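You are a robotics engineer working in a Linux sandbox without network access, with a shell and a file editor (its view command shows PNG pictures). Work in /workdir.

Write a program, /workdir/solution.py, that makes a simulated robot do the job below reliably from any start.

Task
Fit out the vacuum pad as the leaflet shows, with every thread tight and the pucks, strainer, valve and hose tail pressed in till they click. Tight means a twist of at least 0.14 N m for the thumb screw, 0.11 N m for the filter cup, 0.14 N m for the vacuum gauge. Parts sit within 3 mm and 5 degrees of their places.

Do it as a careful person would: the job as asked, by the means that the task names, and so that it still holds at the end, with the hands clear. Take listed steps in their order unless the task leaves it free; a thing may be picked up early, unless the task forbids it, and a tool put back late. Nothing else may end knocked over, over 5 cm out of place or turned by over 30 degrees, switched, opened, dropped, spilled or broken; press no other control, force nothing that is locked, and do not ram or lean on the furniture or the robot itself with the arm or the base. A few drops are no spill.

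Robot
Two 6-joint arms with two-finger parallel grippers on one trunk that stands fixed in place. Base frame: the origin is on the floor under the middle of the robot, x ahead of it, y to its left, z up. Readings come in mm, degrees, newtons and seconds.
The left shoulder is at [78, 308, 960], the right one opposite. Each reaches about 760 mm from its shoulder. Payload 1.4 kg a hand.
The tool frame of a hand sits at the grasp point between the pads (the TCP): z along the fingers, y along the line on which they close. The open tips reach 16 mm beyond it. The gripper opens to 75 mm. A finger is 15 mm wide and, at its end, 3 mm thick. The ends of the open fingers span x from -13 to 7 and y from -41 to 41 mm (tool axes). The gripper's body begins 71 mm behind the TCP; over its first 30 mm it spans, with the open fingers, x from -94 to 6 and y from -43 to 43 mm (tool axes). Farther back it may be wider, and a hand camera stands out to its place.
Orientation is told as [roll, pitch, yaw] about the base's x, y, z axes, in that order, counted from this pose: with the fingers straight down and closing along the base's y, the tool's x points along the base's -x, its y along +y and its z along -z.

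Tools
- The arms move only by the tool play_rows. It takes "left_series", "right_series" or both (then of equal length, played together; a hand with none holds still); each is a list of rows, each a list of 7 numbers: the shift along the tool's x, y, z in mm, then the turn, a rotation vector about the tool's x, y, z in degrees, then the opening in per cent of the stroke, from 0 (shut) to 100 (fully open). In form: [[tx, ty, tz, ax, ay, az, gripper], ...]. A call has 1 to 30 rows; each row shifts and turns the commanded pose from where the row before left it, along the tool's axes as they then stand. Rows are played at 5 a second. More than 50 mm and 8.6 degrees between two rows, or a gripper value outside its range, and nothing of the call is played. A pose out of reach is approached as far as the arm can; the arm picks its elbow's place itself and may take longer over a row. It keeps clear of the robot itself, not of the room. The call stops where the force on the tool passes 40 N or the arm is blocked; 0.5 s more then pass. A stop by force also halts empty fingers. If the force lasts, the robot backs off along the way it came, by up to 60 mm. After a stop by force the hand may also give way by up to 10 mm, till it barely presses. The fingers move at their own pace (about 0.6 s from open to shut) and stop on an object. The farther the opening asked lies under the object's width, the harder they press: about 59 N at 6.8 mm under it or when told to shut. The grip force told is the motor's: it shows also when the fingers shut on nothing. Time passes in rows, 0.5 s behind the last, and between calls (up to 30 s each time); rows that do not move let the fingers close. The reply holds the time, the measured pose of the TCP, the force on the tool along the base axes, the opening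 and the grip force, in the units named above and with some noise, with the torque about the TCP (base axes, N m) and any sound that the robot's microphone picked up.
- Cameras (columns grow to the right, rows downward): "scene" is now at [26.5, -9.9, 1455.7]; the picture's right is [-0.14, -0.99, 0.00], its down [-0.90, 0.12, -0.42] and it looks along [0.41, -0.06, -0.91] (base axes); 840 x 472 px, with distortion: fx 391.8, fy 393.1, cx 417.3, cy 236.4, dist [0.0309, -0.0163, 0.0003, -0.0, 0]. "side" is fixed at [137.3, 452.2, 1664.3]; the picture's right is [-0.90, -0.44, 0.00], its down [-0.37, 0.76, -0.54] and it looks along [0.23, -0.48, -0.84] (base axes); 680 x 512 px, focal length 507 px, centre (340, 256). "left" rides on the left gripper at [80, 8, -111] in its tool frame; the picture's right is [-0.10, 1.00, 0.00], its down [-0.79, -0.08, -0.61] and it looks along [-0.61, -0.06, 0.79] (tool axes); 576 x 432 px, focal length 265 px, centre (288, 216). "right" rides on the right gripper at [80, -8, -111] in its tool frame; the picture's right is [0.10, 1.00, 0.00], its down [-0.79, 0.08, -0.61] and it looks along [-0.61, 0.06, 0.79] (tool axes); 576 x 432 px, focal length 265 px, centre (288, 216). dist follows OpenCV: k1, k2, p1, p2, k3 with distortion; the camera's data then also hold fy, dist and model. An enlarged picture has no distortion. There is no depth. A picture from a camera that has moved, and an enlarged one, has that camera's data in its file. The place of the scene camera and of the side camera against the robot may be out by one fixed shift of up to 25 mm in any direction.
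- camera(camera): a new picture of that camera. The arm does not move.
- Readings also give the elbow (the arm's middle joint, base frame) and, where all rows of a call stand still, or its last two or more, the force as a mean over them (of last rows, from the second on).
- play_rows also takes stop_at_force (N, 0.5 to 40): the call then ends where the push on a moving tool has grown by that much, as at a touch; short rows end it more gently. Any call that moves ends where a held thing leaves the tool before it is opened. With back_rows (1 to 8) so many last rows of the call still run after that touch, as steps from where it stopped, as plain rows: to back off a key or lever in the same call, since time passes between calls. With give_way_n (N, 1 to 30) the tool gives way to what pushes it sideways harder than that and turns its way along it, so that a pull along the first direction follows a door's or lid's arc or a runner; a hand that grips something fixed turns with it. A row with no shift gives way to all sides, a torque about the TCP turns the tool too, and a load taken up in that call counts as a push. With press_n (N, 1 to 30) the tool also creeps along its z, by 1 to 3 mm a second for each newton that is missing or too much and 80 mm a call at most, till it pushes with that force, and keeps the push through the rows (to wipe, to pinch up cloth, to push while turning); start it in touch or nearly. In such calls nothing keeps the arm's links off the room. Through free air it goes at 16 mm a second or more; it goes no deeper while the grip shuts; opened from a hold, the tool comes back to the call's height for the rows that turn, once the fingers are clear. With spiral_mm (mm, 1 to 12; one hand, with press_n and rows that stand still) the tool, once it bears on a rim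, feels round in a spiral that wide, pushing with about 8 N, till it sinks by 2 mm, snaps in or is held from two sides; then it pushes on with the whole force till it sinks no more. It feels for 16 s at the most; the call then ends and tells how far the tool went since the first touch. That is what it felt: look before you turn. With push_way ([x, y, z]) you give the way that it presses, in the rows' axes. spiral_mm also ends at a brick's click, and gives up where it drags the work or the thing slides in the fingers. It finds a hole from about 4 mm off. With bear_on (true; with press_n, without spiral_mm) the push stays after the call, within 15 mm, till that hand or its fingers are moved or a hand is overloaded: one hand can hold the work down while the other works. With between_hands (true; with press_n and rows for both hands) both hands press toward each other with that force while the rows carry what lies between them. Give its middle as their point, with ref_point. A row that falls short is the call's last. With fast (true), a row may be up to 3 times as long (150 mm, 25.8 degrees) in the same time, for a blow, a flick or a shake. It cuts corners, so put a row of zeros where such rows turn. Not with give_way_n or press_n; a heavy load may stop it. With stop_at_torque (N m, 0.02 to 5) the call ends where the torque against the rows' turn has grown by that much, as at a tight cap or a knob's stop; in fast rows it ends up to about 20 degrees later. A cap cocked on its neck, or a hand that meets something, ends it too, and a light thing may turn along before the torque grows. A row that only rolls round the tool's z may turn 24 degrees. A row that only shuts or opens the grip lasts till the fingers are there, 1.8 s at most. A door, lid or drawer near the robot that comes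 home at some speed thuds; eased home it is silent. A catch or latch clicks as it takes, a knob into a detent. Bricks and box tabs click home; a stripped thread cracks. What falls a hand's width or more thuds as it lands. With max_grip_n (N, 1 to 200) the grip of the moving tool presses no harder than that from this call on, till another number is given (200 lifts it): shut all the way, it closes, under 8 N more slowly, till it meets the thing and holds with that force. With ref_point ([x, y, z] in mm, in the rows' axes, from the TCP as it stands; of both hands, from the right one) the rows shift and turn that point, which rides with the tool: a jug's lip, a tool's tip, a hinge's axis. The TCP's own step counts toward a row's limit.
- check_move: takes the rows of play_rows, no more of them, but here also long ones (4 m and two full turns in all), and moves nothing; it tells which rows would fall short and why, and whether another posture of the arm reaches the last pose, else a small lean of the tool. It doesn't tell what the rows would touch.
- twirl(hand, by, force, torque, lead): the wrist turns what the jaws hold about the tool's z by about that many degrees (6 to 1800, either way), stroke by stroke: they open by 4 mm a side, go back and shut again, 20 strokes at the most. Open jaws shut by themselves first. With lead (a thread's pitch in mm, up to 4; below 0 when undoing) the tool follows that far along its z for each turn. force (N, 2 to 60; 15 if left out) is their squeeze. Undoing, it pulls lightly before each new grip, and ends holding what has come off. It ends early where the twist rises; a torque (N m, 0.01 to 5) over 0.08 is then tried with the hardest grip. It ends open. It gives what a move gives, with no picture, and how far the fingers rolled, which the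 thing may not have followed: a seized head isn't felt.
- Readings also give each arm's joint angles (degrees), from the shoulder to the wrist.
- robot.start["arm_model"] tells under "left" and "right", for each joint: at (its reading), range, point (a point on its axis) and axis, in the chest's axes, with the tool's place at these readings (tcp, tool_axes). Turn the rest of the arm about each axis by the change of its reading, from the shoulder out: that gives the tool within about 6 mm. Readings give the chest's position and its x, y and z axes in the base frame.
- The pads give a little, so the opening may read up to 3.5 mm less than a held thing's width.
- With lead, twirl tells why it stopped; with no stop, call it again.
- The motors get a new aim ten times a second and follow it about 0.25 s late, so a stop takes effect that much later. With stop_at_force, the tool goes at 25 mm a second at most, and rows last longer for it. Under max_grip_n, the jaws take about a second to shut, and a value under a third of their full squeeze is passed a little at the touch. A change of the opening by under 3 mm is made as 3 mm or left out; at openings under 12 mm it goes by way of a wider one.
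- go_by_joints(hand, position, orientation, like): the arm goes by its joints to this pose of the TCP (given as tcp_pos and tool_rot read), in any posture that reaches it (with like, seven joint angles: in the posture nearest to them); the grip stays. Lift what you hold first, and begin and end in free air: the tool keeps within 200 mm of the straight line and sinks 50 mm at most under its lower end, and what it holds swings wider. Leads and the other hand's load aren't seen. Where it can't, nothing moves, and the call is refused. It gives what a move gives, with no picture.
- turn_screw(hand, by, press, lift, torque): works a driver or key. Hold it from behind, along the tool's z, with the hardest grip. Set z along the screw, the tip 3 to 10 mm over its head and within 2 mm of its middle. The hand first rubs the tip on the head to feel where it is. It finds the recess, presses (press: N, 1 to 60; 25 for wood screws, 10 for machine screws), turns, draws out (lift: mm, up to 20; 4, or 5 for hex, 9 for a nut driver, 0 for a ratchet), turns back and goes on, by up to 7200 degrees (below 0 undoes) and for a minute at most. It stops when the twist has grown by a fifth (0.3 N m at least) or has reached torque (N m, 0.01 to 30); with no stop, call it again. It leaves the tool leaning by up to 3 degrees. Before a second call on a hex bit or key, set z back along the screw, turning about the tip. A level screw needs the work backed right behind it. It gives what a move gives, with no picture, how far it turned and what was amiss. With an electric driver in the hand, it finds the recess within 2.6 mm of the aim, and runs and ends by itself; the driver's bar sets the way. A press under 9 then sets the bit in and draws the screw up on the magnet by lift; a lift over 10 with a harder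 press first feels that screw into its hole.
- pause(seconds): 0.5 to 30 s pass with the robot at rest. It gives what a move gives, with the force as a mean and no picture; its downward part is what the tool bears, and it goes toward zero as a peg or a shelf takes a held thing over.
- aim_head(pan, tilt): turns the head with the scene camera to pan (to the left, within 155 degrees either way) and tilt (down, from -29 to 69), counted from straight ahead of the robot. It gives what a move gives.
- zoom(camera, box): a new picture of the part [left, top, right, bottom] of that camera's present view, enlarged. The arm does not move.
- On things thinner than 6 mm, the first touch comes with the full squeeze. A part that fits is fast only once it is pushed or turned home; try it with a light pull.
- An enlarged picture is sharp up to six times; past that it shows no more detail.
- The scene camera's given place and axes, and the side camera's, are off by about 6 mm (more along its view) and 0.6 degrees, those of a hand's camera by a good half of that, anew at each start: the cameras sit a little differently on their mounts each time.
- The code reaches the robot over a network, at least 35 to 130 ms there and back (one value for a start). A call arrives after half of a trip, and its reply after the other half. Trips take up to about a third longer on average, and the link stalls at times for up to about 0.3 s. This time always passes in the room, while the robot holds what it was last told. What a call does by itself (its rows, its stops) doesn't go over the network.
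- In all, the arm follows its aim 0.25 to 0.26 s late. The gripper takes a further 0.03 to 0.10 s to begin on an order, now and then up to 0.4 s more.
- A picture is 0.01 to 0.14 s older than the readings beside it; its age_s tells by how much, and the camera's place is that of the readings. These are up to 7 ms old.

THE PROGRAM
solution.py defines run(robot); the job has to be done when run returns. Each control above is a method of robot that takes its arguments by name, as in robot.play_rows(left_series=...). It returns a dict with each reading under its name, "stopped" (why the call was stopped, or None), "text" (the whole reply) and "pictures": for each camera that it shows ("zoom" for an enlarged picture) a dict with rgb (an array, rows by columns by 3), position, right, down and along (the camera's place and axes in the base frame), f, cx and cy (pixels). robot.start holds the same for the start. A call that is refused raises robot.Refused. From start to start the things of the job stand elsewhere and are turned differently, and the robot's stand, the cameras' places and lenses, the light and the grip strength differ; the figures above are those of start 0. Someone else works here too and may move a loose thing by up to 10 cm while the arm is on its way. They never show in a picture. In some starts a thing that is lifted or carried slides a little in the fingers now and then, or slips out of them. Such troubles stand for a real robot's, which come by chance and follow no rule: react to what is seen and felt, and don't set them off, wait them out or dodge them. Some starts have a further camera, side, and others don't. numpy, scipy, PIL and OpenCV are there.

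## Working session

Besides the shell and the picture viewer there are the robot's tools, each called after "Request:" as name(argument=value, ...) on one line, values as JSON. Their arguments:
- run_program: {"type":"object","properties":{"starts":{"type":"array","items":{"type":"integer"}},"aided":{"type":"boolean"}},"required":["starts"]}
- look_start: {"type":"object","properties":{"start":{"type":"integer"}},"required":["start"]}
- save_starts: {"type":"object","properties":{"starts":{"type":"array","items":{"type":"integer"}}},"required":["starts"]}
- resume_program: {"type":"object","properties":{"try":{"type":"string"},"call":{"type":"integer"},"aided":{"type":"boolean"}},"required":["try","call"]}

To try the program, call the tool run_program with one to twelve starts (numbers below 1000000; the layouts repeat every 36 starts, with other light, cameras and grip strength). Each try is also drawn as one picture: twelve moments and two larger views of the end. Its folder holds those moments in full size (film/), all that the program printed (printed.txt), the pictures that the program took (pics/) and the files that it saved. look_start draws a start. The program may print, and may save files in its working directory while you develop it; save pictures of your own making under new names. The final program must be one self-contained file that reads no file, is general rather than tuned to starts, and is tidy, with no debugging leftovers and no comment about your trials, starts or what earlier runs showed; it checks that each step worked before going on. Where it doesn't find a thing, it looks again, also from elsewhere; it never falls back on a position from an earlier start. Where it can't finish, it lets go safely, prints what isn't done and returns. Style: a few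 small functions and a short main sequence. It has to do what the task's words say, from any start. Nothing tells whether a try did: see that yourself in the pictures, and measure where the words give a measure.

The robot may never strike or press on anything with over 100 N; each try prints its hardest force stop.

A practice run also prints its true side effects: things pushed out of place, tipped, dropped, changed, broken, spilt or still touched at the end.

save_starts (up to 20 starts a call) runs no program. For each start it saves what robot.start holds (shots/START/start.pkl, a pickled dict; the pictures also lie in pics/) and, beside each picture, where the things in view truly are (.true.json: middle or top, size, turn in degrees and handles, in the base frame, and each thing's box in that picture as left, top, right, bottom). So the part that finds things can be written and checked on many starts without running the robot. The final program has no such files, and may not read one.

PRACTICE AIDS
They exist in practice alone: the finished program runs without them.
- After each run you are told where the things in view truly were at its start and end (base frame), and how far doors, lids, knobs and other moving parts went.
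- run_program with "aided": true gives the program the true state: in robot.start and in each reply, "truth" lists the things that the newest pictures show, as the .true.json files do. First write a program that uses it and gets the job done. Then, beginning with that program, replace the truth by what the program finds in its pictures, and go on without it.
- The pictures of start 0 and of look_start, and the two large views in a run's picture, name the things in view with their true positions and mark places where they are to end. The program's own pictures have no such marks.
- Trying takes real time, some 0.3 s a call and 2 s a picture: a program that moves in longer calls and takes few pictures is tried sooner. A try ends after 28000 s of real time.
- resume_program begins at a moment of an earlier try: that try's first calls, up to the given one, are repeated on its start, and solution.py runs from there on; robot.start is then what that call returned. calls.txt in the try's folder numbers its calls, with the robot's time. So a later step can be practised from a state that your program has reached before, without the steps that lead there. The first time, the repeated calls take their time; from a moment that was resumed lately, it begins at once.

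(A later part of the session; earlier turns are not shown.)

```bash
cd /workdir && cat src/a_geometry.py src/b_shapes.py
```

```text
import itertools

import cv2
import numpy as np
from numpy.linalg import inv, norm
from scipy.optimize import least_squares
from scipy.spatial import ConvexHull
from scipy.spatial.transform import Rotation

# ---------------------------------------------------------------- geometry (mm, degrees)

X, Y, Z = np.eye(3)
DOWN = np.diag([-1.0, 1, -1])


def unit(v):
    return v / np.maximum(norm(v, axis=-1, keepdims=True), 1e-9)


def pose(place=(0, 0, 0), axes=np.eye(3)):
    """Homogeneous transforms from places and rotation matrices; both may be stacks."""
    place = np.asarray(place, float)
    T = np.zeros(np.broadcast_shapes(place.shape[:-1], axes.shape[:-2]) + (4, 4))
    T[..., :3, :3], T[..., :3, 3], T[..., 3, 3] = axes, place, 1
    return T


def turn(axis, angle=1.0):
    """Rotation by angle * |axis| degrees about the axis."""
    vector = np.asarray(angle, float)[..., None] * axis
    axes = Rotation.from_rotvec(vector.reshape(-1, 3), degrees=True).as_matrix()
    return pose(axes=axes.reshape(vector.shape + (3,)))


def rotvec(T):
    return Rotation.from_matrix(T[..., :3, :3]).as_rotvec(degrees=True)


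def step(v):
    """The transform of a shift v[:3] and a rotation vector v[3:]."""
    return pose(v[:3]) @ turn(v[3:])


def gap(A, B):
    """The step that leads from pose A to pose B, in the axes of A."""
    D = inv(A) @ B
    return np.concatenate([D[..., :3, 3], rotvec(D)], -1)


def carry(T, points):
    return points @ np.swapaxes(T[..., :3, :3], -1, -2) + (T[..., None, :3, 3] if T.ndim > 2 else T[:3, 3])


def angle_between(a, b):
    return np.degrees(np.arccos(np.clip((unit(a) * unit(b)).sum(-1), -1, 1)))


def swing(a, b):
    """The shortest rotation that lays direction a on direction b."""
    return turn(unit(np.cross(a, b) + 1e-7 * np.cross(a, [0.6, 0.8, 0.1])), angle_between(a, b))


def about(point, T):
    """T applied about a point instead of the origin."""
    return pose(point) @ T @ pose(-np.asarray(point, float))


# ---------------------------------------------------------------- arm kinematics

SIDES = {"left": -1, "right": 1}
SHOULDER, UPPER, FORE, CRANK, WRIST, TOOL = 20, 264, 245, 60, 74, np.array([44, 0, 166.4])
LOWEST, HIGHEST = np.array([-148, -88, 22, -88, 2, -118]), np.array([173, 118, 175, 88, 178, 118])


def arm_base(side):
    return np.array([60.0, -300 * side, 960])


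def forward(side, q):
    """Tool poses for joint angles q[..., 6]."""
    q = np.moveaxis(q, -1, 0)
    return (pose(arm_base(side)) @ turn(Z, side * q[0]) @ pose(SHOULDER * X) @ turn(Y, q[1]) @ pose(UPPER * Z)
            @ turn(Y, q[2]) @ pose([-CRANK, 0, FORE]) @ turn(Y, q[3]) @ pose(WRIST * Z)
            @ turn(X, side * (q[4] - 90)) @ turn(Z, side * q[5]) @ pose(TOOL))


def inverse(side, T):
    """Elbow-up joint angles for tool poses, and their margin to the joint limits (below 0: out of reach)."""
    wrist = T[..., :3, 3] - T[..., :3, :3] @ TOOL - arm_base(side)
    heading = np.arctan2(wrist[..., 1], wrist[..., 0])
    M = (turn(Z, -np.degrees(heading)) @ T)[..., :3, :3]
    pitch = np.arctan2(M[..., 0, 2], M[..., 2, 2]) % (2 * np.pi)
    out = np.hypot(wrist[..., 0], wrist[..., 1]) - SHOULDER - WRIST * np.sin(pitch)
    up, fore = wrist[..., 2] - WRIST * np.cos(pitch), np.hypot(FORE, CRANK)
    stretch = (out ** 2 + up ** 2 - UPPER ** 2 - fore ** 2) / (2 * UPPER * fore)
    bend = np.arccos(np.clip(stretch, -1, 1))
    lean = np.arctan2(out, up) - np.arctan2(fore * np.sin(bend), UPPER + fore * np.cos(bend))
    elbow = bend + np.arctan2(CRANK, FORE)
    q = np.degrees(np.stack([side * heading, lean, elbow, pitch - lean - elbow,
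                             np.pi / 2 - side * np.arcsin(np.clip(M[..., 1, 2], -1, 1)),
                             side * np.arctan2(M[..., 1, 0], M[..., 1, 1])], -1))
    return q, np.minimum(q - LOWEST, HIGHEST - q).min(-1) - 100 * np.maximum(stretch - 1, 0)


# ---------------------------------------------------------------- shapes of the things

def box(material, xs, ys, zs):
    return material, np.array(list(itertools.product(xs, ys, zs)), float)


def lathe(material, profile, at=np.eye(4), sides=32):
    """A convex piece turned about z from a profile of (radius, height) pairs."""
    around = turn(Z, np.arange(sides) * 360 / sides)[:, :3, 0]
    return material, carry(at, np.vstack([r * around + z * Z for r, z in profile]))


def drum(material, radius, low, high, chamfer=0.0, **options):
    profile = [(radius - chamfer, low), (radius, low + chamfer), (radius, high - chamfer), (radius - chamfer, high)]
    return lathe(material, sorted(set(profile)), **options)


def hole(material, x, y, z, radius):
    """A round mark on a level face; it runs clockwise, as the material lies outside."""
    return material, np.array([x, y, z]) + radius * turn(Z, np.arange(20) * -18)[:, :3, 0]


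def frame(material, x, y, z, way):
    """A rectangular mark on a level face, with the material inside (way 1) or outside (way -1)."""
    return material, np.array([[x, y, z], [-x, y, z], [-x, -y, z], [x, -y, z]], float)[::way]


class Shape:
    """A rigid body made of convex pieces, with samples along its edges and marks."""

    def __init__(self, pieces, marks=(), spacing=1.5):
        self.pieces, self.planes, edges = pieces, [], []
        for material, corners in pieces:
            hull = ConvexHull(corners)
            self.planes.append(np.unique(hull.equations.round(5), axis=0))
            for face, others in enumerate(hull.neighbors):
                for k, other in enumerate(others):
                    a, b = hull.equations[[face, other], :3]
                    if face < other and a @ b < 0.9999:
                        edges.append((material, *corners[np.delete(hull.simplices[face], k)], a, b, a + b))
        for material, line in marks:
            edges += [(material, p, q, Z, Z, np.cross(q - p, Z)) for p, q in zip(line, np.roll(line, -1, 0))]
        material, start, end, face_a, face_b, outward = (np.array(column) for column in zip(*edges))
        length = norm(end - start, axis=1)
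        count = np.ceil(length / spacing).astype(int)
        edge, part = np.repeat(np.arange(len(count)), count), np.concatenate([(np.arange(n) + 0.5) / n for n in count])
        self.points = start[edge] + (end - start)[edge] * part[:, None]
        self.material, self.length = material[edge], (length / count)[edge]
        self.tangent, self.outward = unit(end - start)[edge], unit(outward)[edge]
        self.face_a, self.face_b = face_a[edge], face_b[edge]
        bend = (self.face_a * self.face_b).sum(1)
        self.drawn = (bend < 0.3) | (bend > 0.9999)
        self.corners = np.vstack([corners for _, corners in pieces])
        self.middle = (self.corners.min(0) + self.corners.max(0)) / 2
        self.radius = norm(self.corners - self.middle, axis=1).max()

    def blocks(self, points, eye):
        """Which of the points this shape hides from the eye (both in its own frame)."""
        hidden, ray = np.zeros(len(points), bool), eye - points
        for (material, _), planes in zip(self.pieces, self.planes):
            if material != "clear":
                height, climb = points @ planes[:, :3].T + planes[:, 3] + 0.06, ray @ planes[:, :3].T
                cross = -height / np.where(climb == 0, 1e-9, climb)
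                hidden |= np.where(climb < 0, cross, 0).max(1, initial=0) < np.where(climb < 0, 0.7, cross).min(1)
        return hidden


class Thing:
    def __init__(self, kind, T, shape=None):
        self.kind, self.T, self.shape = kind, T, shape or SHAPES[kind]

    def middle(self):
        return carry(self.T, self.shape.middle)

    def hides(self, points, eye):
        back = inv(self.T)
        return self.shape.blocks(carry(back, points), carry(back, eye))

    def outline(self, eye, others=()):
        """Indices of the edge samples that show from the eye."""
        shape, own_eye = self.shape, carry(inv(self.T), eye)
        a, b = (((own_eye - shape.points) * face).sum(1) > 0 for face in (shape.face_a, shape.face_b))
        index = np.flatnonzero((a != b) | (a & b & shape.drawn))
        index = index[~shape.blocks(shape.points[index], own_eye)]
        for other in others:
            index = index[~other.hides(carry(self.T, shape.points[index]), eye)]
        return index


PUCK_HOLES = list(itertools.product((38, -38), (27, -27)))
BOARD = box("pine", (-140, 140), (-115, 115), (0, 18))
SIDEWAYS = pose([0, 0, 8.5]) @ turn(X, -90)
SHAPES = {
    "pad": Shape([box("metal", (-89.3, 89.3), (-74.7, 74.7), (-17, 0)), box("wood", (-106, 134), (-183, 87), (-37, -17))],
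                 [frame("metal", 81.6, 66.6, 0, -1), frame("metal", 68.4, 53.4, 0, 1), hole("metal", 0, 0, 0, 6)]
                 + [hole("metal", x, y, 0, 3.3) for x, y in PUCK_HOLES]
                 + [hole("wood", 114, y, -17, 4.5) for y in (-50, 50)]
                 + [hole("wood", x, -145, -17, 3) for x in (-40, 40)], spacing=3),
    "left board": Shape([BOARD], [hole("pine", -110, y, 18, 3.6) for y in (75, 25, -25, -75)], spacing=4),
    "right board": Shape([BOARD], [hole("pine", -110, y, 18, r) for y, r in ((80, 4.6), (25, 6.2), (-30, 3.3), (-85, 3.3))]
                         + [hole("pine", 100, 80, 18, 4.6)], spacing=4),
    "leaflet": Shape([("paper", carry(turn(Y, 29), box("paper", (0, 2), (-217, 217), (0, 302))[1])),
                      box("paper", (15, 190), (-217, 217), (0, 3))], spacing=8),
    "manifold": Shape([box("metal", (-82, 82), (-18, 18), (0, 24)), box("metal", (-55, 55), (-48, -18), (0, 6)),
                       drum("brass", 14, 24, 30, 0.8, at=pose(-28 * X)), drum("brass", 3.5, 30, 41, 0.8, at=pose(-28 * X)),
                       drum("brass", 7, 18, 34, at=SIDEWAYS, sides=6), drum("brass", 2.5, 34, 46, 0.6, at=SIDEWAYS)],
                      [hole("metal", x, 0, 24, 4.6) for x in (-67, 22, 66.5)] + [hole("metal", x, -36, 6, 3.8) for x in (-40, 40)],
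                      spacing=2.5),
    "screw": Shape([drum("black", 11, 20, 32, 0.8), drum("black", 6.5, 0, 20), drum("steel", 2.5, -14, 0, 0.6)]),
    "puck": Shape([drum("blue", 10, 0, 8, 0.8), drum("blue", 3, -9, 0, 0.6)]),
    "strainer": Shape([drum("bronze", 9.5, 0, 7, 0.8), drum("bronze", 5.5, -9, 0, 0.6)]),
    "long strip": Shape([box("black", (-81, 81), (-6, 6), (-6.5, 6.5))], spacing=2),
    "short strip": Shape([box("black", (-53, 53), (-6, 6), (-6.5, 6.5))], spacing=2),
    "fence": Shape([box("beech", (-70, 70), (-8, 8), (0, 36))]
                   + [drum("beech", 4, -12, 0, 0.6, at=pose(x * X)) for x in (-50, 50)], spacing=2),
    "cartridge": Shape([drum("cream", 9, 0, 24, 0.5)], [hole("cream", 0, 0, 24, 4)]),
    "cup": Shape([drum("clear", 18, 0, 40, 0.5)]),
    "gauge": Shape([drum("black", 21, 11, 30, 1.8), drum("brass", 7, 0, 11, sides=6), drum("brass", 4, -11, 0, 0.6)],
                   [hole("black", 0, 0, 30, 19.2)]),
    "hose tail": Shape([drum("brass", 7.5, 0, 14, 0.8), drum("brass", 4.2, 14, 32.5, 0.8), drum("brass", 4, -11, 0, 0.6)]),
    "valve": Shape([drum("red", 10, 18, 28, 1.2), drum("brass", 8, 0, 18, 0.6), drum("brass", 4, -11, 0, 0.6)]),
}

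FINGER = [(16, -6, 3), (-12, -32, 7), (-42, -60, 17), (-58, -103, 22), (-71, -103, 22)]  # z, back edge, thickness


def finger_shape(way):
    rings = [box("dark", (back, 6), (0, way * thick), (z,))[1] for z, back, thick in FINGER]
    return Shape([("dark", np.vstack(pair)) for pair in zip(rings, rings[1:])], spacing=2)


FINGERS = {way: finger_shape(way) for way in (1, -1)}
PALM = Shape([box("dark", (-100, 6), (-43, 43), (-115, -71)), box("dark", (-75, -13), (-32, 32), (-200, -115)),
              box("dark", (6, 102), (-24, 24), (-142, -106))], spacing=10)


def gripper(T, width):
    """The fingers and the palm of a hand at tool pose T."""
    return [Thing("finger", T @ pose(way * width / 2 * Y), FINGERS[way]) for way in (1, -1)] + [Thing("palm", T, PALM)]
```

```bash
cd /workdir && cat src/c_vision.py
```

```text
# ---------------------------------------------------------------- fitting shapes to pictures

class View:
    """An undistorted picture with the pose and the lens of its camera."""

    def __init__(self, rgb, C, focal, centre, white=np.ones(3)):
        self.rgb, self.C, self.focal, self.centre, self.white = rgb, C, focal, centre, white
        self.eye, self.size = C[:3, 3], np.array(rgb.shape[1::-1])

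    def project(self, points):
        local = (points - self.eye) @ self.C[:3, :3]
        return local[..., :2] / np.maximum(local[..., 2:], 1) * self.focal + self.centre

    def ray(self, pixels):
        flat = (pixels - self.centre) / self.focal
        return np.concatenate([flat, np.ones_like(flat[..., :1])], -1) @ self.C[:3, :3].T

    def on_level(self, pixels, z):
        ray = self.ray(pixels)
        return self.eye + ray * (z - self.eye[2]) / np.minimum(ray[..., 2:], -1e-3)

    def scale(self, point):
        """Pixels per millimetre at a point."""
        return self.focal / max((point - self.eye) @ self.C[:3, 2], 1)

    def inside(self, pixels, rim=2):
        return ((pixels >= rim) & (pixels <= self.size - 1 - rim)).all(-1)

    def sample(self, pixels, image=None):
        grid = pixels.reshape(len(pixels), -1, 2).astype(np.float32)
        image = self.rgb if image is None else image
        values = cv2.remap(image, grid, None, cv2.INTER_LINEAR, borderMode=cv2.BORDER_REPLICATE)
        return values.reshape(pixels.shape[:-1] + image.shape[2:])

    def edges(self, thing, others=()):
        """The visible edge samples of a thing: indices, points, pixels and outward normals in the picture."""
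        index = thing.outline(self.eye, others)
        points, axes = carry(thing.T, thing.shape.points[index]), thing.T[:3, :3].T
        pixels = self.project(points)
        along = self.project(points + 0.1 * thing.shape.tangent[index] @ axes) - pixels
        outward = self.project(points + 0.1 * thing.shape.outward[index] @ axes) - pixels
        normals = unit(along[:, ::-1] * [1, -1])
        normals *= np.where((normals * outward).sum(1) < 0, -1, 1)[:, None]
        weights = thing.shape.length[index] * norm(along, axis=1) / (0.1 * self.scale(thing.middle()))
        return index, points, pixels, normals, weights


def view_of(picture, C=None):
    if C is None:
        axes = np.column_stack([picture["right"], picture["down"], picture["along"]])
        C = pose(picture["position"], Rotation.from_matrix(axes).as_matrix())
    rgb = cv2.GaussianBlur(picture["rgb"].astype(np.float32), (0, 0), 0.7)
    return View(rgb, C, picture["f"], np.array([picture["cx"], picture["cy"]]) - 0.5)


def nearest_edges(view, pixels, normals, reach):
    """Along each normal, the offset in pixels and the strength of the likeliest edge."""
    pitch = max(0.5, reach / 12)
    offsets = np.arange(-np.ceil(reach / pitch) - 3, np.ceil(reach / pitch) + 3.5) * pitch
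    line, across = pixels[:, None] + normals[:, None] * offsets[:, None], normals[:, None, ::-1] * [1, -1]
    profile = np.mean([view.sample(line + k * max(1, pitch) * across) for k in (-2, -1, 0, 1, 2)], 0)
    strength = norm(np.diff(np.log(profile + 25), axis=1), axis=2) / min(pitch, 1)
    slope = norm(np.diff((profile / 255) ** 2.2, axis=1), axis=2)
    offsets = (offsets[1:] + offsets[:-1]) / 2
    peak = (slope >= np.roll(slope, 1, 1)) & (slope >= np.roll(slope, -1, 1)) & (abs(offsets) <= reach)
    score = peak * np.sqrt(strength) * np.exp(-(offsets / reach) ** 2)
    rows, best = np.arange(len(pixels)), np.clip(score.argmax(1), 1, len(offsets) - 2)
    before, top, after = (slope[rows, best + k] for k in (-1, 0, 1))
    fine = np.clip(0.5 * (before - after) / np.minimum(before - 2 * top + after, -1e-9), -1, 1)
    return offsets[best] + fine * pitch, strength[rows, best] * (score[rows, best] > 0)


def edge_equations(view, thing, others, reach):
    """Rows (d pixel / d step of the thing about its middle), offsets and weights of its edges; reach in mm."""
    _, points, pixels, normals, lengths = view.edges(thing, others)
    seen = view.inside(pixels)
    points, pixels, normals, lengths = points[seen], pixels[seen], normals[seen], lengths[seen]
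    if not len(points):
        return np.zeros((0, 6)), np.zeros(0), np.zeros(0), np.zeros(0)
    scale = view.scale(thing.middle())
    offsets, strength = nearest_edges(view, pixels, normals, max(1.5, reach * scale))
    shift = np.stack([((view.project(points + 0.01 * e) - pixels) * normals).sum(1) * 100 for e in (X, Y, Z)], 1)
    rows = np.hstack([shift, np.radians(np.cross(points - thing.middle(), shift))])
    return rows / scale, offsets / scale, np.clip(strength / 0.08, 0, 1) ** 2, lengths


def fit(thing, views, others=(), spread=(10, 10), reaches=(2.5, 1.5, 1, 0.6, 0.4)):
    """Pull the thing's pose onto the edges in the views; spread says how far (mm, degrees) it may be out.

    Returns the share of its outline that lies on edges, and the information matrix of the pose."""
    prior, total = np.diag(1 / np.repeat(spread, 6 // len(spread)) ** 2.0), np.zeros(6)
    for reach in reaches:
        parts = [edge_equations(view, thing, others, reach) for view in views]
        rows, offsets, clear, lengths = (np.concatenate(column) for column in zip(*parts))
        change = np.zeros(6)
        for _ in range(6):
            agree = 1 / (1 + ((offsets - rows @ change) / (reach / 3)) ** 2)
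            weighted = rows.T * (clear * agree ** 2 * lengths / (reach / 2) ** 2 / 5)
            information = weighted @ rows
            change = np.linalg.solve(information + prior, weighted @ offsets - prior @ total)
        total += change
        thing.T = pose(change[:3]) @ about(thing.middle(), turn(change[3:])) @ thing.T
    return (np.sqrt(clear) * (agree > 0.3)) @ lengths / max(lengths.sum(), 1), information


def tones(view, rgb=None):
    """Log brightness, warmth and greenness against the view's white; woods have next to no greenness."""
    logs = np.log(((view.rgb if rgb is None else rgb) + 6) / (view.white + 6)).astype(np.float32)
    return logs @ np.float32([[1 / 3, 1, -1], [1 / 3, 0, 1.62], [1 / 3, -1, -0.62]])


COLOURS = {  # ranges of brightness, warmth and greenness
    "metal": [(-0.6, 0.5), (-0.06, 0.08), (-0.04, 0.04)], "steel": [(-0.9, 0.5), (-0.1, 0.25), (-0.05, 0.06)],
    "wood": [(-1.4, -0.2), (0.45, 0.72), (-0.08, 0.05)], "pine": [(-1.0, 0.1), (0.3, 0.5), (-0.01, 0.14)],
    "beech": [(-1.4, -0.1), (0.74, 1.05), (-0.08, 0.08)], "bronze": [(-1.9, -0.3), (1.08, 2), (-0.15, 0.1)],
    "brass": [(-1.8, 0.2), (0.6, 2), (0.2, 0.9)], "cream": [(-0.5, 0.5), (0.1, 0.26), (0.06, 0.14)],
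    "black": [(-3.5, -1.3), (-0.15, 0.4), (-0.08, 0.08)], "dark": [(-3.5, -1.0), (-0.2, 0.3), (-0.1, 0.1)],
    "blue": [(-2.2, 0), (-2.5, -0.65), (0.1, 1.2)], "red": [(-2.2, 0), (0.5, 2.5), (-2.5, -0.5)],
    "clear": [(-1.2, -0.25), (0, 0.5), (0.1, 0.22)], "paper": [(-0.45, 0.5), (-0.05, 0.15), (-0.04, 0.06)],
}


def likeness(tone, material):
    """From 0 to 1, how much the tones look like the material."""
    low, high = np.array(COLOURS[material], np.float32).T
    return np.exp(-(tone - tone.clip(low, high)) ** 2 @ np.float32([0.2, 0.06, 0.02]) ** -2)


def patch(view, point, half, pitch):
    """A square view aimed at the point, half mm to each side and with pitch mm to a pixel."""
    size, distance = 2 * int(half / pitch) + 1, norm(point - view.eye)
    C = about(view.eye, swing(view.C[:3, 2], point - view.eye)) @ view.C
    small = View(np.zeros((size, size, 3)), C, distance / pitch, np.full(2, size // 2), view.white)
    pixels = view.project(small.eye + distance * small.ray(np.mgrid[:size, :size].T))
    spots = 0.3 * pitch * view.scale(point) * np.array([[1, 1], [1, -1], [-1, 1], [-1, -1]])
    small.rgb = np.mean([view.sample(pixels + spot) for spot in spots], 0)
    return small, view.inside(pixels)


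class Matcher:
    """Scores poses of a shape near a point by the edges and colours that a view shows along its outline."""

    def __init__(self, view, shape, point, radius):
        pitch = max(shape.radius / 150, radius / 40, 0.5)
        self.view, valid = patch(view, point, 1.3 * shape.radius + radius + 15, pitch)
        self.span, self.materials = int(radius / pitch), sorted(set(shape.material))
        logs = cv2.GaussianBlur(np.log(self.view.rgb + 25), (0, 0), 0.7)
        slope_u, slope_v = cv2.Sobel(logs, -1, 1, 0) / 8, cv2.Sobel(logs, -1, 0, 1) / 8
        steep, square = np.sqrt((slope_u ** 2 + slope_v ** 2).sum(2)) + 1e-6, np.ones((3, 3))
        crest = (steep / cv2.dilate(steep, square)) ** 4 * (1 - np.exp(-(steep / 0.03) ** 2))
        alike = [likeness(tones(self.view), material) for material in self.materials]
        self.answers = np.zeros((len(alike), 16) + valid.shape, np.float32)
        for k, way in enumerate(turn(Z, np.arange(16) * 22.5)[:, :2, 0].astype(np.float32)):
            edge = crest * (((way[0] * slope_u + way[1] * slope_v) ** 2).sum(2) / steep ** 2) ** 3
            edge = cv2.GaussianBlur(cv2.dilate(edge, square), (0, 0), 0.8)
            for m, colour in enumerate(alike):
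                within = np.roll(colour, np.rint((1 + 1 / pitch) * way[::-1]).astype(int), (0, 1))
                self.answers[m, k] = np.where(valid, (0.2 + 0.8 * within) * (0.25 + 0.75 * edge) - 0.45, 0)

    def slide(self, thing, others, span):
        """Shift the thing to its best place across the view; sets its score and, from 0 to 1, its quality."""
        index, _, pixels, normals, weights = self.view.edges(thing, others)
        windows = np.lib.stride_tricks.sliding_window_view(self.answers, (2 * span + 1,) * 2, (2, 3))
        u, v = np.clip(np.rint(pixels).astype(int) - span, 0, windows.shape[2] - 1).T
        way = np.rint(np.arctan2(normals[:, 1], normals[:, 0]) / np.pi * 8).astype(int) % 16
        material = np.searchsorted(self.materials, thing.shape.material[index])
        scores = np.tensordot(weights.astype(np.float32), windows[material, way, v, u], 1)
        middle, eye = thing.middle(), self.view.eye
        ray = self.view.ray(self.view.project(middle) + np.unravel_index(scores.argmax(), scores.shape)[::-1] - span)
        steep = unit(ray)[2] < -0.5
        thing.T = pose(eye + ray * ((middle - eye)[2] / ray[2] if steep else norm(middle - eye) / norm(ray)) - middle) @ thing.T
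        thing.score, thing.quality = scores.max(), 0.45 + scores.max() / max(weights.sum(), 1)
        return thing


def locate(view, kind, poses, radius, others=(), spread=(10, 10), keep=3):
    """The thing that fits the view best, starting from the poses shifted by up to radius mm."""
    things = [Thing(kind, T) for T in poses]
    matcher = Matcher(view, things[0].shape, np.mean([thing.middle() for thing in things], 0), radius)
    for span in matcher.span, matcher.span // 4:
        things = sorted((matcher.slide(thing, others, span) for thing in things), key=lambda thing: -thing.score)[:4 * keep]
    for thing in things[:keep]:
        fit(thing, [view], others, spread)
        matcher.slide(thing, others, 0)
    return max(things[:keep], key=lambda thing: thing.score)


def scatter(thing, view, angles, depth, count):
    """Poses around the thing's own: turned by up to the angles about x, y, z and moved along the line of sight."""
    spread = np.vstack([np.zeros(4), (np.arange(1, count)[:, None] * np.sqrt([2, 3, 5, 7])) % 1 * 2 - 1])
    middle = thing.middle()
    return pose(middle + spread[:, 3:] * depth * unit(middle - view.eye)) @ turn(spread[:, :3] * angles) @ pose(-middle) @ thing.T


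def refine(view, thing, others=(), radius=6, angles=(2, 2, 2), depth=3, spread=(5, 5)):
    """A thing located again near its present pose."""
    return locate(view, thing.kind, scatter(thing, view, angles, depth, 16), radius, others, spread)
```

```bash
cd /workdir && cat src/d_survey.py src/e_arm.py src/f_plan.py
```

```text
# ---------------------------------------------------------------- the table as the head camera sees it

PAD_HEIGHT, BOARD_HEIGHT = 37, 18


def match_pad(view, middle, half, yaws, pitch):
    """Best (score, pose) of a flat pattern of the pad, a bright plate on a warm board, around a point."""
    corner, best = np.array([-118, -195, 0]), (-1, None)
    pattern = np.zeros((264 // pitch, 294 // pitch, 2), np.float32)
    pattern[12 // pitch:252 // pitch, 12 // pitch:282 // pitch] = 0, 0.7
    pattern[24 // pitch:207 // pitch, 120 // pitch:270 // pitch] = 0.8, 0
    grid = np.mgrid[-half:half:pitch, -half:half:pitch, :1].transpose(1, 2, 3, 0)[:, :, 0]
    for yaw in yaws:
        points = carry(pose(middle) @ turn(Z, yaw), grid)
        tone = tones(view, view.sample(view.project(points)))
        scores = cv2.matchTemplate(tone[..., :2].copy(), pattern, cv2.TM_CCOEFF_NORMED)
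        if scores.max() > best[0]:
            best = scores.max(), pose(points[np.unravel_index(scores.argmax(), scores.shape)]) @ turn(Z, yaw) @ pose(-corner)
    return best


def spot_pad(view, height=775):
    """A rough pose of the pad anywhere in the view, or None."""
    _, T = match_pad(view, view.on_level(view.centre, height), 600, range(0, 360, 8), 6)
    yaws = rotvec(T)[2] + np.arange(-6, 7, 1.5)
    score, T = max((match_pad(view, T[:3, 3] + rise * Z, 280, yaws, 3) for rise in (-20, 0, 20)), key=lambda found: found[0])
    return T if score > 0.6 else None


def plate_white(view, T):
    """The colour of the bare plate, which serves as white."""
    rgb = view.sample(view.project(carry(T, np.mgrid[-60:61:6, -48:49:6, :1].reshape(3, -1).T)))
    return np.median(rgb[rgb[:, 2] >= np.percentile(rgb[:, 2], 40)], 0)


def stitch(tiles, overview, focal):
    """One large view from enlarged pictures of a camera, evened out to the overview's exposure."""
    corners = np.vstack([(np.array([[0, 0], tile.size - 1]) - tile.centre) / tile.focal for tile in tiles]) * focal
    low, size = np.floor(corners.min(0)), np.ceil(np.ptp(corners, axis=0)).astype(int)
    total, count = np.zeros((size[1], size[0], 3), np.float32), np.full((size[1], size[0], 1), 1e-6, np.float32)
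    for tile in tiles:
        probe = np.mgrid[20:tile.size[0] - 20:8, 20:tile.size[1] - 20:8].T.reshape(-1, 2)
        gain = np.median((overview.sample(overview.project(tile.eye + 500 * tile.ray(probe))) + 1) / (tile.sample(probe) + 1), 0)
        warp = np.column_stack([np.eye(2) * focal / tile.focal, -low - tile.centre * focal / tile.focal])
        weight = np.outer(*(np.minimum(np.arange(n), np.arange(n)[::-1]).clip(0, 20) ** 2 for n in tile.size[::-1]))
        layer = cv2.warpAffine(np.dstack([tile.rgb * gain * weight[..., None], weight]).astype(np.float32), warp, tuple(size))
        total += layer[..., :3]
        count += layer[..., 3:]
    return View(total / count, overview.C, focal, -low, overview.white)


# kind: how many there are, the material that gives it away and the size (mm) of that material's patch
STOCK = {"manifold": (1, "brass", 14), "fence": (1, "beech", 30), "long strip": (2, "black", 10),
         "gauge": (1, "black", 14), "short strip": (2, "black", 10), "screw": (2, "black", 12), "puck": (4, "blue", 10),
         "valve": (1, "red", 8), "strainer": (1, "bronze", 10), "hose tail": (1, "brass", 8),
         "cartridge": (1, "cream", 9), "cup": (1, "clear", 20)}


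def attitudes(kind):
    """The ways in which a kind of thing may lie, as rotations."""
    def product(yaws, *tilts):
        return (turn(Z, yaws)[:, None] @ np.array(tilts)).reshape(-1, 4, 4)

    if kind == "manifold":
        return product(np.arange(0, 360, 5), np.eye(4), turn(Y, 13), turn(Y, -13), turn(X, 15), turn(X, -15))
    if kind == "fence":
        return product(np.arange(0, 180, 4), np.eye(4), turn(X, 90), turn(X, -90), turn(X, 180))
    if "strip" in kind:
        return product(np.arange(0, 180, 3), *turn(Y, [0, 12, -12, 27, -27]))
    return np.vstack([turn(Y, [0, 180]), product(np.arange(0, 360, 15), *turn(Y, [52, 76, 90, 106])),
                      product(np.arange(0, 360, 30), *turn(Y, [25, 130, 155]))])


def cover(view, things, grow):
    """A mask of the pixels that the things cover, grown by some millimetres."""
    mask = np.zeros(view.rgb.shape[:2], np.uint8)
    for thing in things:
        for _, corners in thing.shape.pieces:
            line = cv2.convexHull(np.rint(view.project(carry(thing.T, corners))).astype(np.int32))
            cv2.fillConvexPoly(mask, line, 1)
            cv2.polylines(mask, [line], True, 1, int(2 * grow * view.scale(thing.middle())) + 1)
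    return mask > 0


def peaks(image, size, least):
    """Pixels at which the blurred image peaks, the highest first and at least size apart."""
    small = cv2.GaussianBlur(cv2.resize(image, None, fx=0.25, fy=0.25, interpolation=cv2.INTER_AREA), (0, 0), size / 12)
    while small.max() > least:
        row, column = np.unravel_index(small.argmax(), small.shape)
        yield np.array([column, row]) * 4 + 1.5
        cv2.circle(small, (int(column), int(row)), int(size / 2), 0, -1)


FLAT = (10, 10, 0.3, 0.05, 0.05, 3)  # how far a thing that stands flat on the table may be out


def find_fixture(view, kind, place, others):
    """A board or the leaflet near the place where it belongs."""
    poses = (pose(place + np.outer([-60, 0, 60], X))[:, None] @ turn(Z, np.arange(-6, 7, 2))).reshape(-1, 4, 4)
    rough = locate(view, kind, poses, 70, others, FLAT)
    return refine(view, rough, others, 10, (0, 0, 1.5), 0, FLAT)


def find_part(view, kind, known, free, level):
    """The best candidate for a part in the free region of the view; level gives the ground's height at a point."""
    _, material, size = STOCK[kind]
    rows, columns = (np.flatnonzero(free.any(k)) for k in (1, 0))
    clue = likeness(tones(view), material) * free
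    shape, best = SHAPES[kind], None
    for pixel in itertools.islice(peaks(clue, size * view.scale(known[0].middle()), 0.15), 5):
        point = view.on_level(pixel, level(view.on_level(pixel, known[0].T[2, 3] - 15)) + 10)
        anchor = shape.middle if kind != "manifold" else np.array([-25, 0, 30])
        radius = 12 if shape.radius < 40 or kind == "manifold" else 0.8 * shape.radius
        near = [thing for thing in known if norm(thing.middle() - point) < thing.shape.radius + shape.radius]
        thing = locate(view, kind, pose(point) @ attitudes(kind) @ pose(-anchor), radius, near[3:])
        best = thing if best is None or thing.score > best.score else best
        if best.quality > 0.8:
            break
    return best


# ---------------------------------------------------------------- the arms

ERROR_SIZES = np.array([3, 3, 3, 3, 3, 5] + [8, 8, 8, 0.8, 0.8, 0.8] + [3, 3, 4, 0.4, 0.4, 0.4] + [0.6] * 4)
FRICTION = np.array([0.2, 0.7, 0.6, 0.42, 0.4, 0.42])  # degrees by which each joint trails its command
STIFFNESS = np.array([80, 80, 80, 10, 10, 10])  # N m per radian


class Link:
    """The robot, with its latest readings."""

    def __init__(self, robot):
        self.robot, self.reply = robot, robot.start

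    def call(self, control, **arguments):
        reply = getattr(self.robot, control)(**arguments)
        if "left_tcp_pos" in reply:
            self.reply = reply
        return reply

    def zoom(self, camera, middle, width, size):
        """An enlarged picture about a pixel, kept within a picture of that size."""
        extent = np.minimum(np.rint(width * size / size[0]), size)
        corner = np.rint(np.clip(middle - extent / 2, 0, size - extent))
        return self.call("zoom", camera=camera, box=[int(k) for k in (*corner, *(corner + extent))])["pictures"]["zoom"]


class Hand:
    """One arm, with a model of how its true pose differs from its readings."""

    def __init__(self, link, name):
        self.link, self.name, self.side = link, name, SIDES[name]
        self.errors, self.sightings = np.zeros(len(ERROR_SIZES)), []
        self.white, self.opening, self.load, self.aim = np.full(3, 200.0), 75.0, 0.0, self.read_pose()
        self.lens = view_of(link.robot.start["pictures"][name])
        s = self.side
        axes = np.array([[0.0973 * s, -0.7875, -0.6086], [0.9952, 0.0768 * s, 0.0597 * s], [0, -0.6116, 0.7912]])
        self.mount = pose([80.5, -8 * s, -111], Rotation.from_matrix(axes).as_matrix())

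    def reading(self, what):
        return self.link.reply[f"{self.name}_{what}"]

    def read_pose(self):
        axes = Rotation.from_euler("xyz", self.reading("tool_rot"), degrees=True).as_matrix()
        return pose(self.reading("tcp_pos"), axes @ DOWN)

    def truly(self, read, errors=None):
        """The true tool pose for a pose as read: joint offsets, sag under gravity and a displaced base."""
        errors = self.errors if errors is None else errors
        q = inverse(self.side, read)[0]
        upper, fore, hand = np.moveaxis(np.sin(np.radians(np.cumsum(q[..., 1:4], -1))), -1, 0)
        zero, (a, b, c, d) = 0 * upper, errors[18:]
        sag = np.stack([zero, a * (upper + 0.6 * fore), b * fore, c * hand, d * np.cos(np.radians(q[..., 4])), zero], -1)
        base = about([430, 0, 780], step(errors[6:12]))
        return base @ forward(self.side, q + errors[:6] + sag) @ inv(forward(self.side, q)) @ read

    def as_read(self, true):
        read = true
        for _ in range(4):
            read = read @ inv(self.truly(read)) @ true
        return read

    def pose(self):
        return self.truly(self.read_pose())

    def camera_mount(self, errors=None):
        return self.mount @ step((self.errors if errors is None else errors)[12:18])

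    def learn(self, read, seen):
        """Refit the error model with one more true camera pose."""
        self.sightings.append((read, seen))
        reads, cameras = (np.array(column) for column in zip(*self.sightings))

        def misfit(x):
            errors = x * ERROR_SIZES
            apart = gap(self.truly(reads, errors) @ self.camera_mount(errors), cameras)
            return np.concatenate([(apart / [0.6, 0.6, 0.5, 0.12, 0.12, 0.12]).ravel(), x])

        self.errors = least_squares(misfit, self.errors / ERROR_SIZES, loss="soft_l1", f_scale=2, max_nfev=15).x * ERROR_SIZES


    def joints(self):
        return np.delete(self.reading("joint angles"), 2)

    def fingers(self):
        return gripper(self.pose(), self.reading("grip_width"))[:2]

    def look(self, point=None, half=0):
        """A view from the hand's camera, enlarged to half mm around the point if one is given."""
        C = self.pose() @ self.camera_mount()
        if point is None:
            picture = self.link.call("camera", camera=self.name)["pictures"][self.name]
        else:
            whole = View(self.lens.rgb, C, self.lens.focal, self.lens.centre)
            width = max(2 * half * whole.scale(point) * 1.4, whole.size[0] / 6)
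            picture = self.link.zoom(self.name, whole.project(point), width, whole.size)
        view = view_of(picture, C)
        view.white = self.white
        return view

    def go(self, target):
        """Go to a true pose by the joints."""
        self.aim = self.as_read(target)
        angles = Rotation.from_matrix(self.aim[:3, :3] @ DOWN).as_euler("xyz", degrees=True)
        self.link.call("go_by_joints", hand=self.name, position=self.aim[:3, 3].tolist(), orientation=angles.tolist(),
                       like=np.insert(inverse(self.side, self.aim)[0], 2, 0).tolist())

    def play(self, aims, **options):
        """Command these poses (as read) one after the other, splitting steps that are too long for a row."""
        path = [self.aim]
        for aim in aims:
            here = path[-1]
            way = gap(here, aim)
            count = int(max(norm(way[:3]) / 49, norm(way[3:]) / 8.5) / (3 if options.get("fast") else 1)) + 1
            path += [here @ step(way * (k + 1) / count) for k in range(count)]
        path = np.array(path)
        rows = [[*map(float, row), min(100, self.opening / 0.75)] for row in gap(path[:-1], path[1:])]
        for start in range(0, len(rows), 30):
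            reply = self.link.call("play_rows", **{f"{self.name}_series": rows[start:start + 30]}, **options)
            self.aim = self.read_pose() if reply["stopped"] else path[-1]
            if reply["stopped"]:
                break
        return reply

    def follow(self, poses, push=(0, 0, 0), rest=1, **options):
        """Run through true poses, leading each joint by its friction and by what it gives under the push (N)."""
        reads = self.as_read(poses)
        q = inverse(self.side, reads)[0]
        motion = np.diff(np.vstack([self.joints(), q]), axis=0)
        for k in range(1, len(q)):
            motion[k] += 0.6 * motion[k - 1]
        tips = forward(self.side, q[:, None] + np.vstack([np.zeros(6), np.eye(6) * 0.01]))[..., :3, 3]
        levers = (tips[:, 1:] - tips[:, :1]) / np.radians(0.01) / 1000
        lead = FRICTION * np.clip(motion / 0.25, -1, 1)
        lead += np.degrees((levers * (push + self.load * Z)[..., None, :]).sum(-1) / STIFFNESS)
        aims = forward(self.side, q + lead) @ inv(forward(self.side, q)) @ reads
        return self.play(np.concatenate([aims] + [aims[-1:]] * rest), **options)

    def line(self, target, pace=30, **options):
        """Go straight to a true pose with at most pace mm to a row."""
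        here = self.pose()
        way = gap(here, target)
        count = int(max(norm(way[:3]) / pace, norm(way[3:]) / 7.5)) + 1
        shares = np.arange(1, count + 1)[:, None] / count
        return self.follow(here @ pose(shares * way[:3]) @ turn(shares * way[3:]), **options)

    def settle(self, target, tolerance=1.0):
        """Go to a true pose and work off what the joints' friction leaves."""
        self.line(target, 12)
        for _ in range(3):
            left = gap(self.read_pose(), self.as_read(target))
            if norm(left[:3]) < tolerance:
                break
            self.play([self.aim @ step(0.8 * left)] * 2)

    def grip(self, opening, force=200):
        self.opening = opening
        return self.play([self.aim], max_grip_n=force)
# ---------------------------------------------------------------- clearance and grasps

class Relief:
    """The height of the things over every square millimetre, also grown sideways by some margins."""

    CORNER, SIZE, MARGINS = np.array([0, -800]), np.array([1000, 1600]), (0, 1, 2, 4, 7)

    def __init__(self, things, table):
        height = np.full(self.SIZE, table, np.float32)
        height[:165] = 905  # the robot's stand
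        for thing in things:
            for (_, corners), planes in zip(thing.shape.pieces, thing.shape.planes):
                corners = carry(thing.T, corners)[:, :2] - self.CORNER
                (x0, y0), (x1, y1) = np.clip([corners.min(0), corners.max(0) + 1], 0, self.SIZE).astype(int)
                planes = planes @ inv(thing.T)
                cells = np.mgrid[x0:x1, y0:y1].transpose(1, 2, 0) + self.CORNER
                rising = planes[:, 2] > -1e-3
                levels = -(cells @ planes[:, :2].T + planes[:, 3]) / np.where(rising, planes[:, 2].clip(1e-3), planes[:, 2])
                top, bottom = levels[..., rising].min(-1), levels[..., ~rising].max(-1)
                height[x0:x1, y0:y1] = np.maximum(height[x0:x1, y0:y1], np.where(top > bottom, top, 0))
        discs = [cv2.getStructuringElement(cv2.MORPH_ELLIPSE, (2 * r + 1,) * 2) for r in self.MARGINS]
        self.heights = np.stack([cv2.dilate(height, disc) for disc in discs], -1)

    def under(self, points):
        cells = np.clip(np.rint(points[..., :2]).astype(int) - self.CORNER, 0, self.SIZE - 1)
        return self.heights[cells[..., 0], cells[..., 1]]

    def room(self, poses, points):
        """For each pose, how many of the margins its points keep; 0 is a collision."""
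        kept = []
        for chunk in np.array_split(poses, len(poses) // 500 + 1):
            placed = carry(chunk, points)
            kept.append((placed[..., 2:] > self.under(placed)).all(1).sum(1))
        return np.concatenate(kept)


def skin(corners, spacing):
    """Points spread over the surface of a convex piece."""
    points = []
    for triangle in corners[ConvexHull(corners).simplices]:
        n = int(norm(triangle - np.roll(triangle, 1, 0), axis=1).max() / spacing) + 1
        points += [np.array([i, j, n - i - j]) / n @ triangle for i in range(n + 1) for j in range(n + 1 - i)]
    points = np.vstack([corners, points])
    return points[np.unique(np.rint(points / spacing * 1.3), axis=0, return_index=True)[1]]


FINGER_SKIN = np.vstack([skin(corners + [0, 0, extra], spacing)
                         for (_, corners), spacing, extra in zip(FINGERS[1].pieces, (6, 16, 30, 40), (0.7, 2, 5, 5))])
PALM_SKIN = np.vstack([skin(corners + 6 * np.sign(corners - corners.mean(0)), 36) for _, corners in PALM.pieces])


def hand_skin(*widths):
    return np.vstack([PALM_SKIN] + [(FINGER_SKIN + width / 2 * Y) * [1, way, 1] for width in widths for way in (1, -1)])
```

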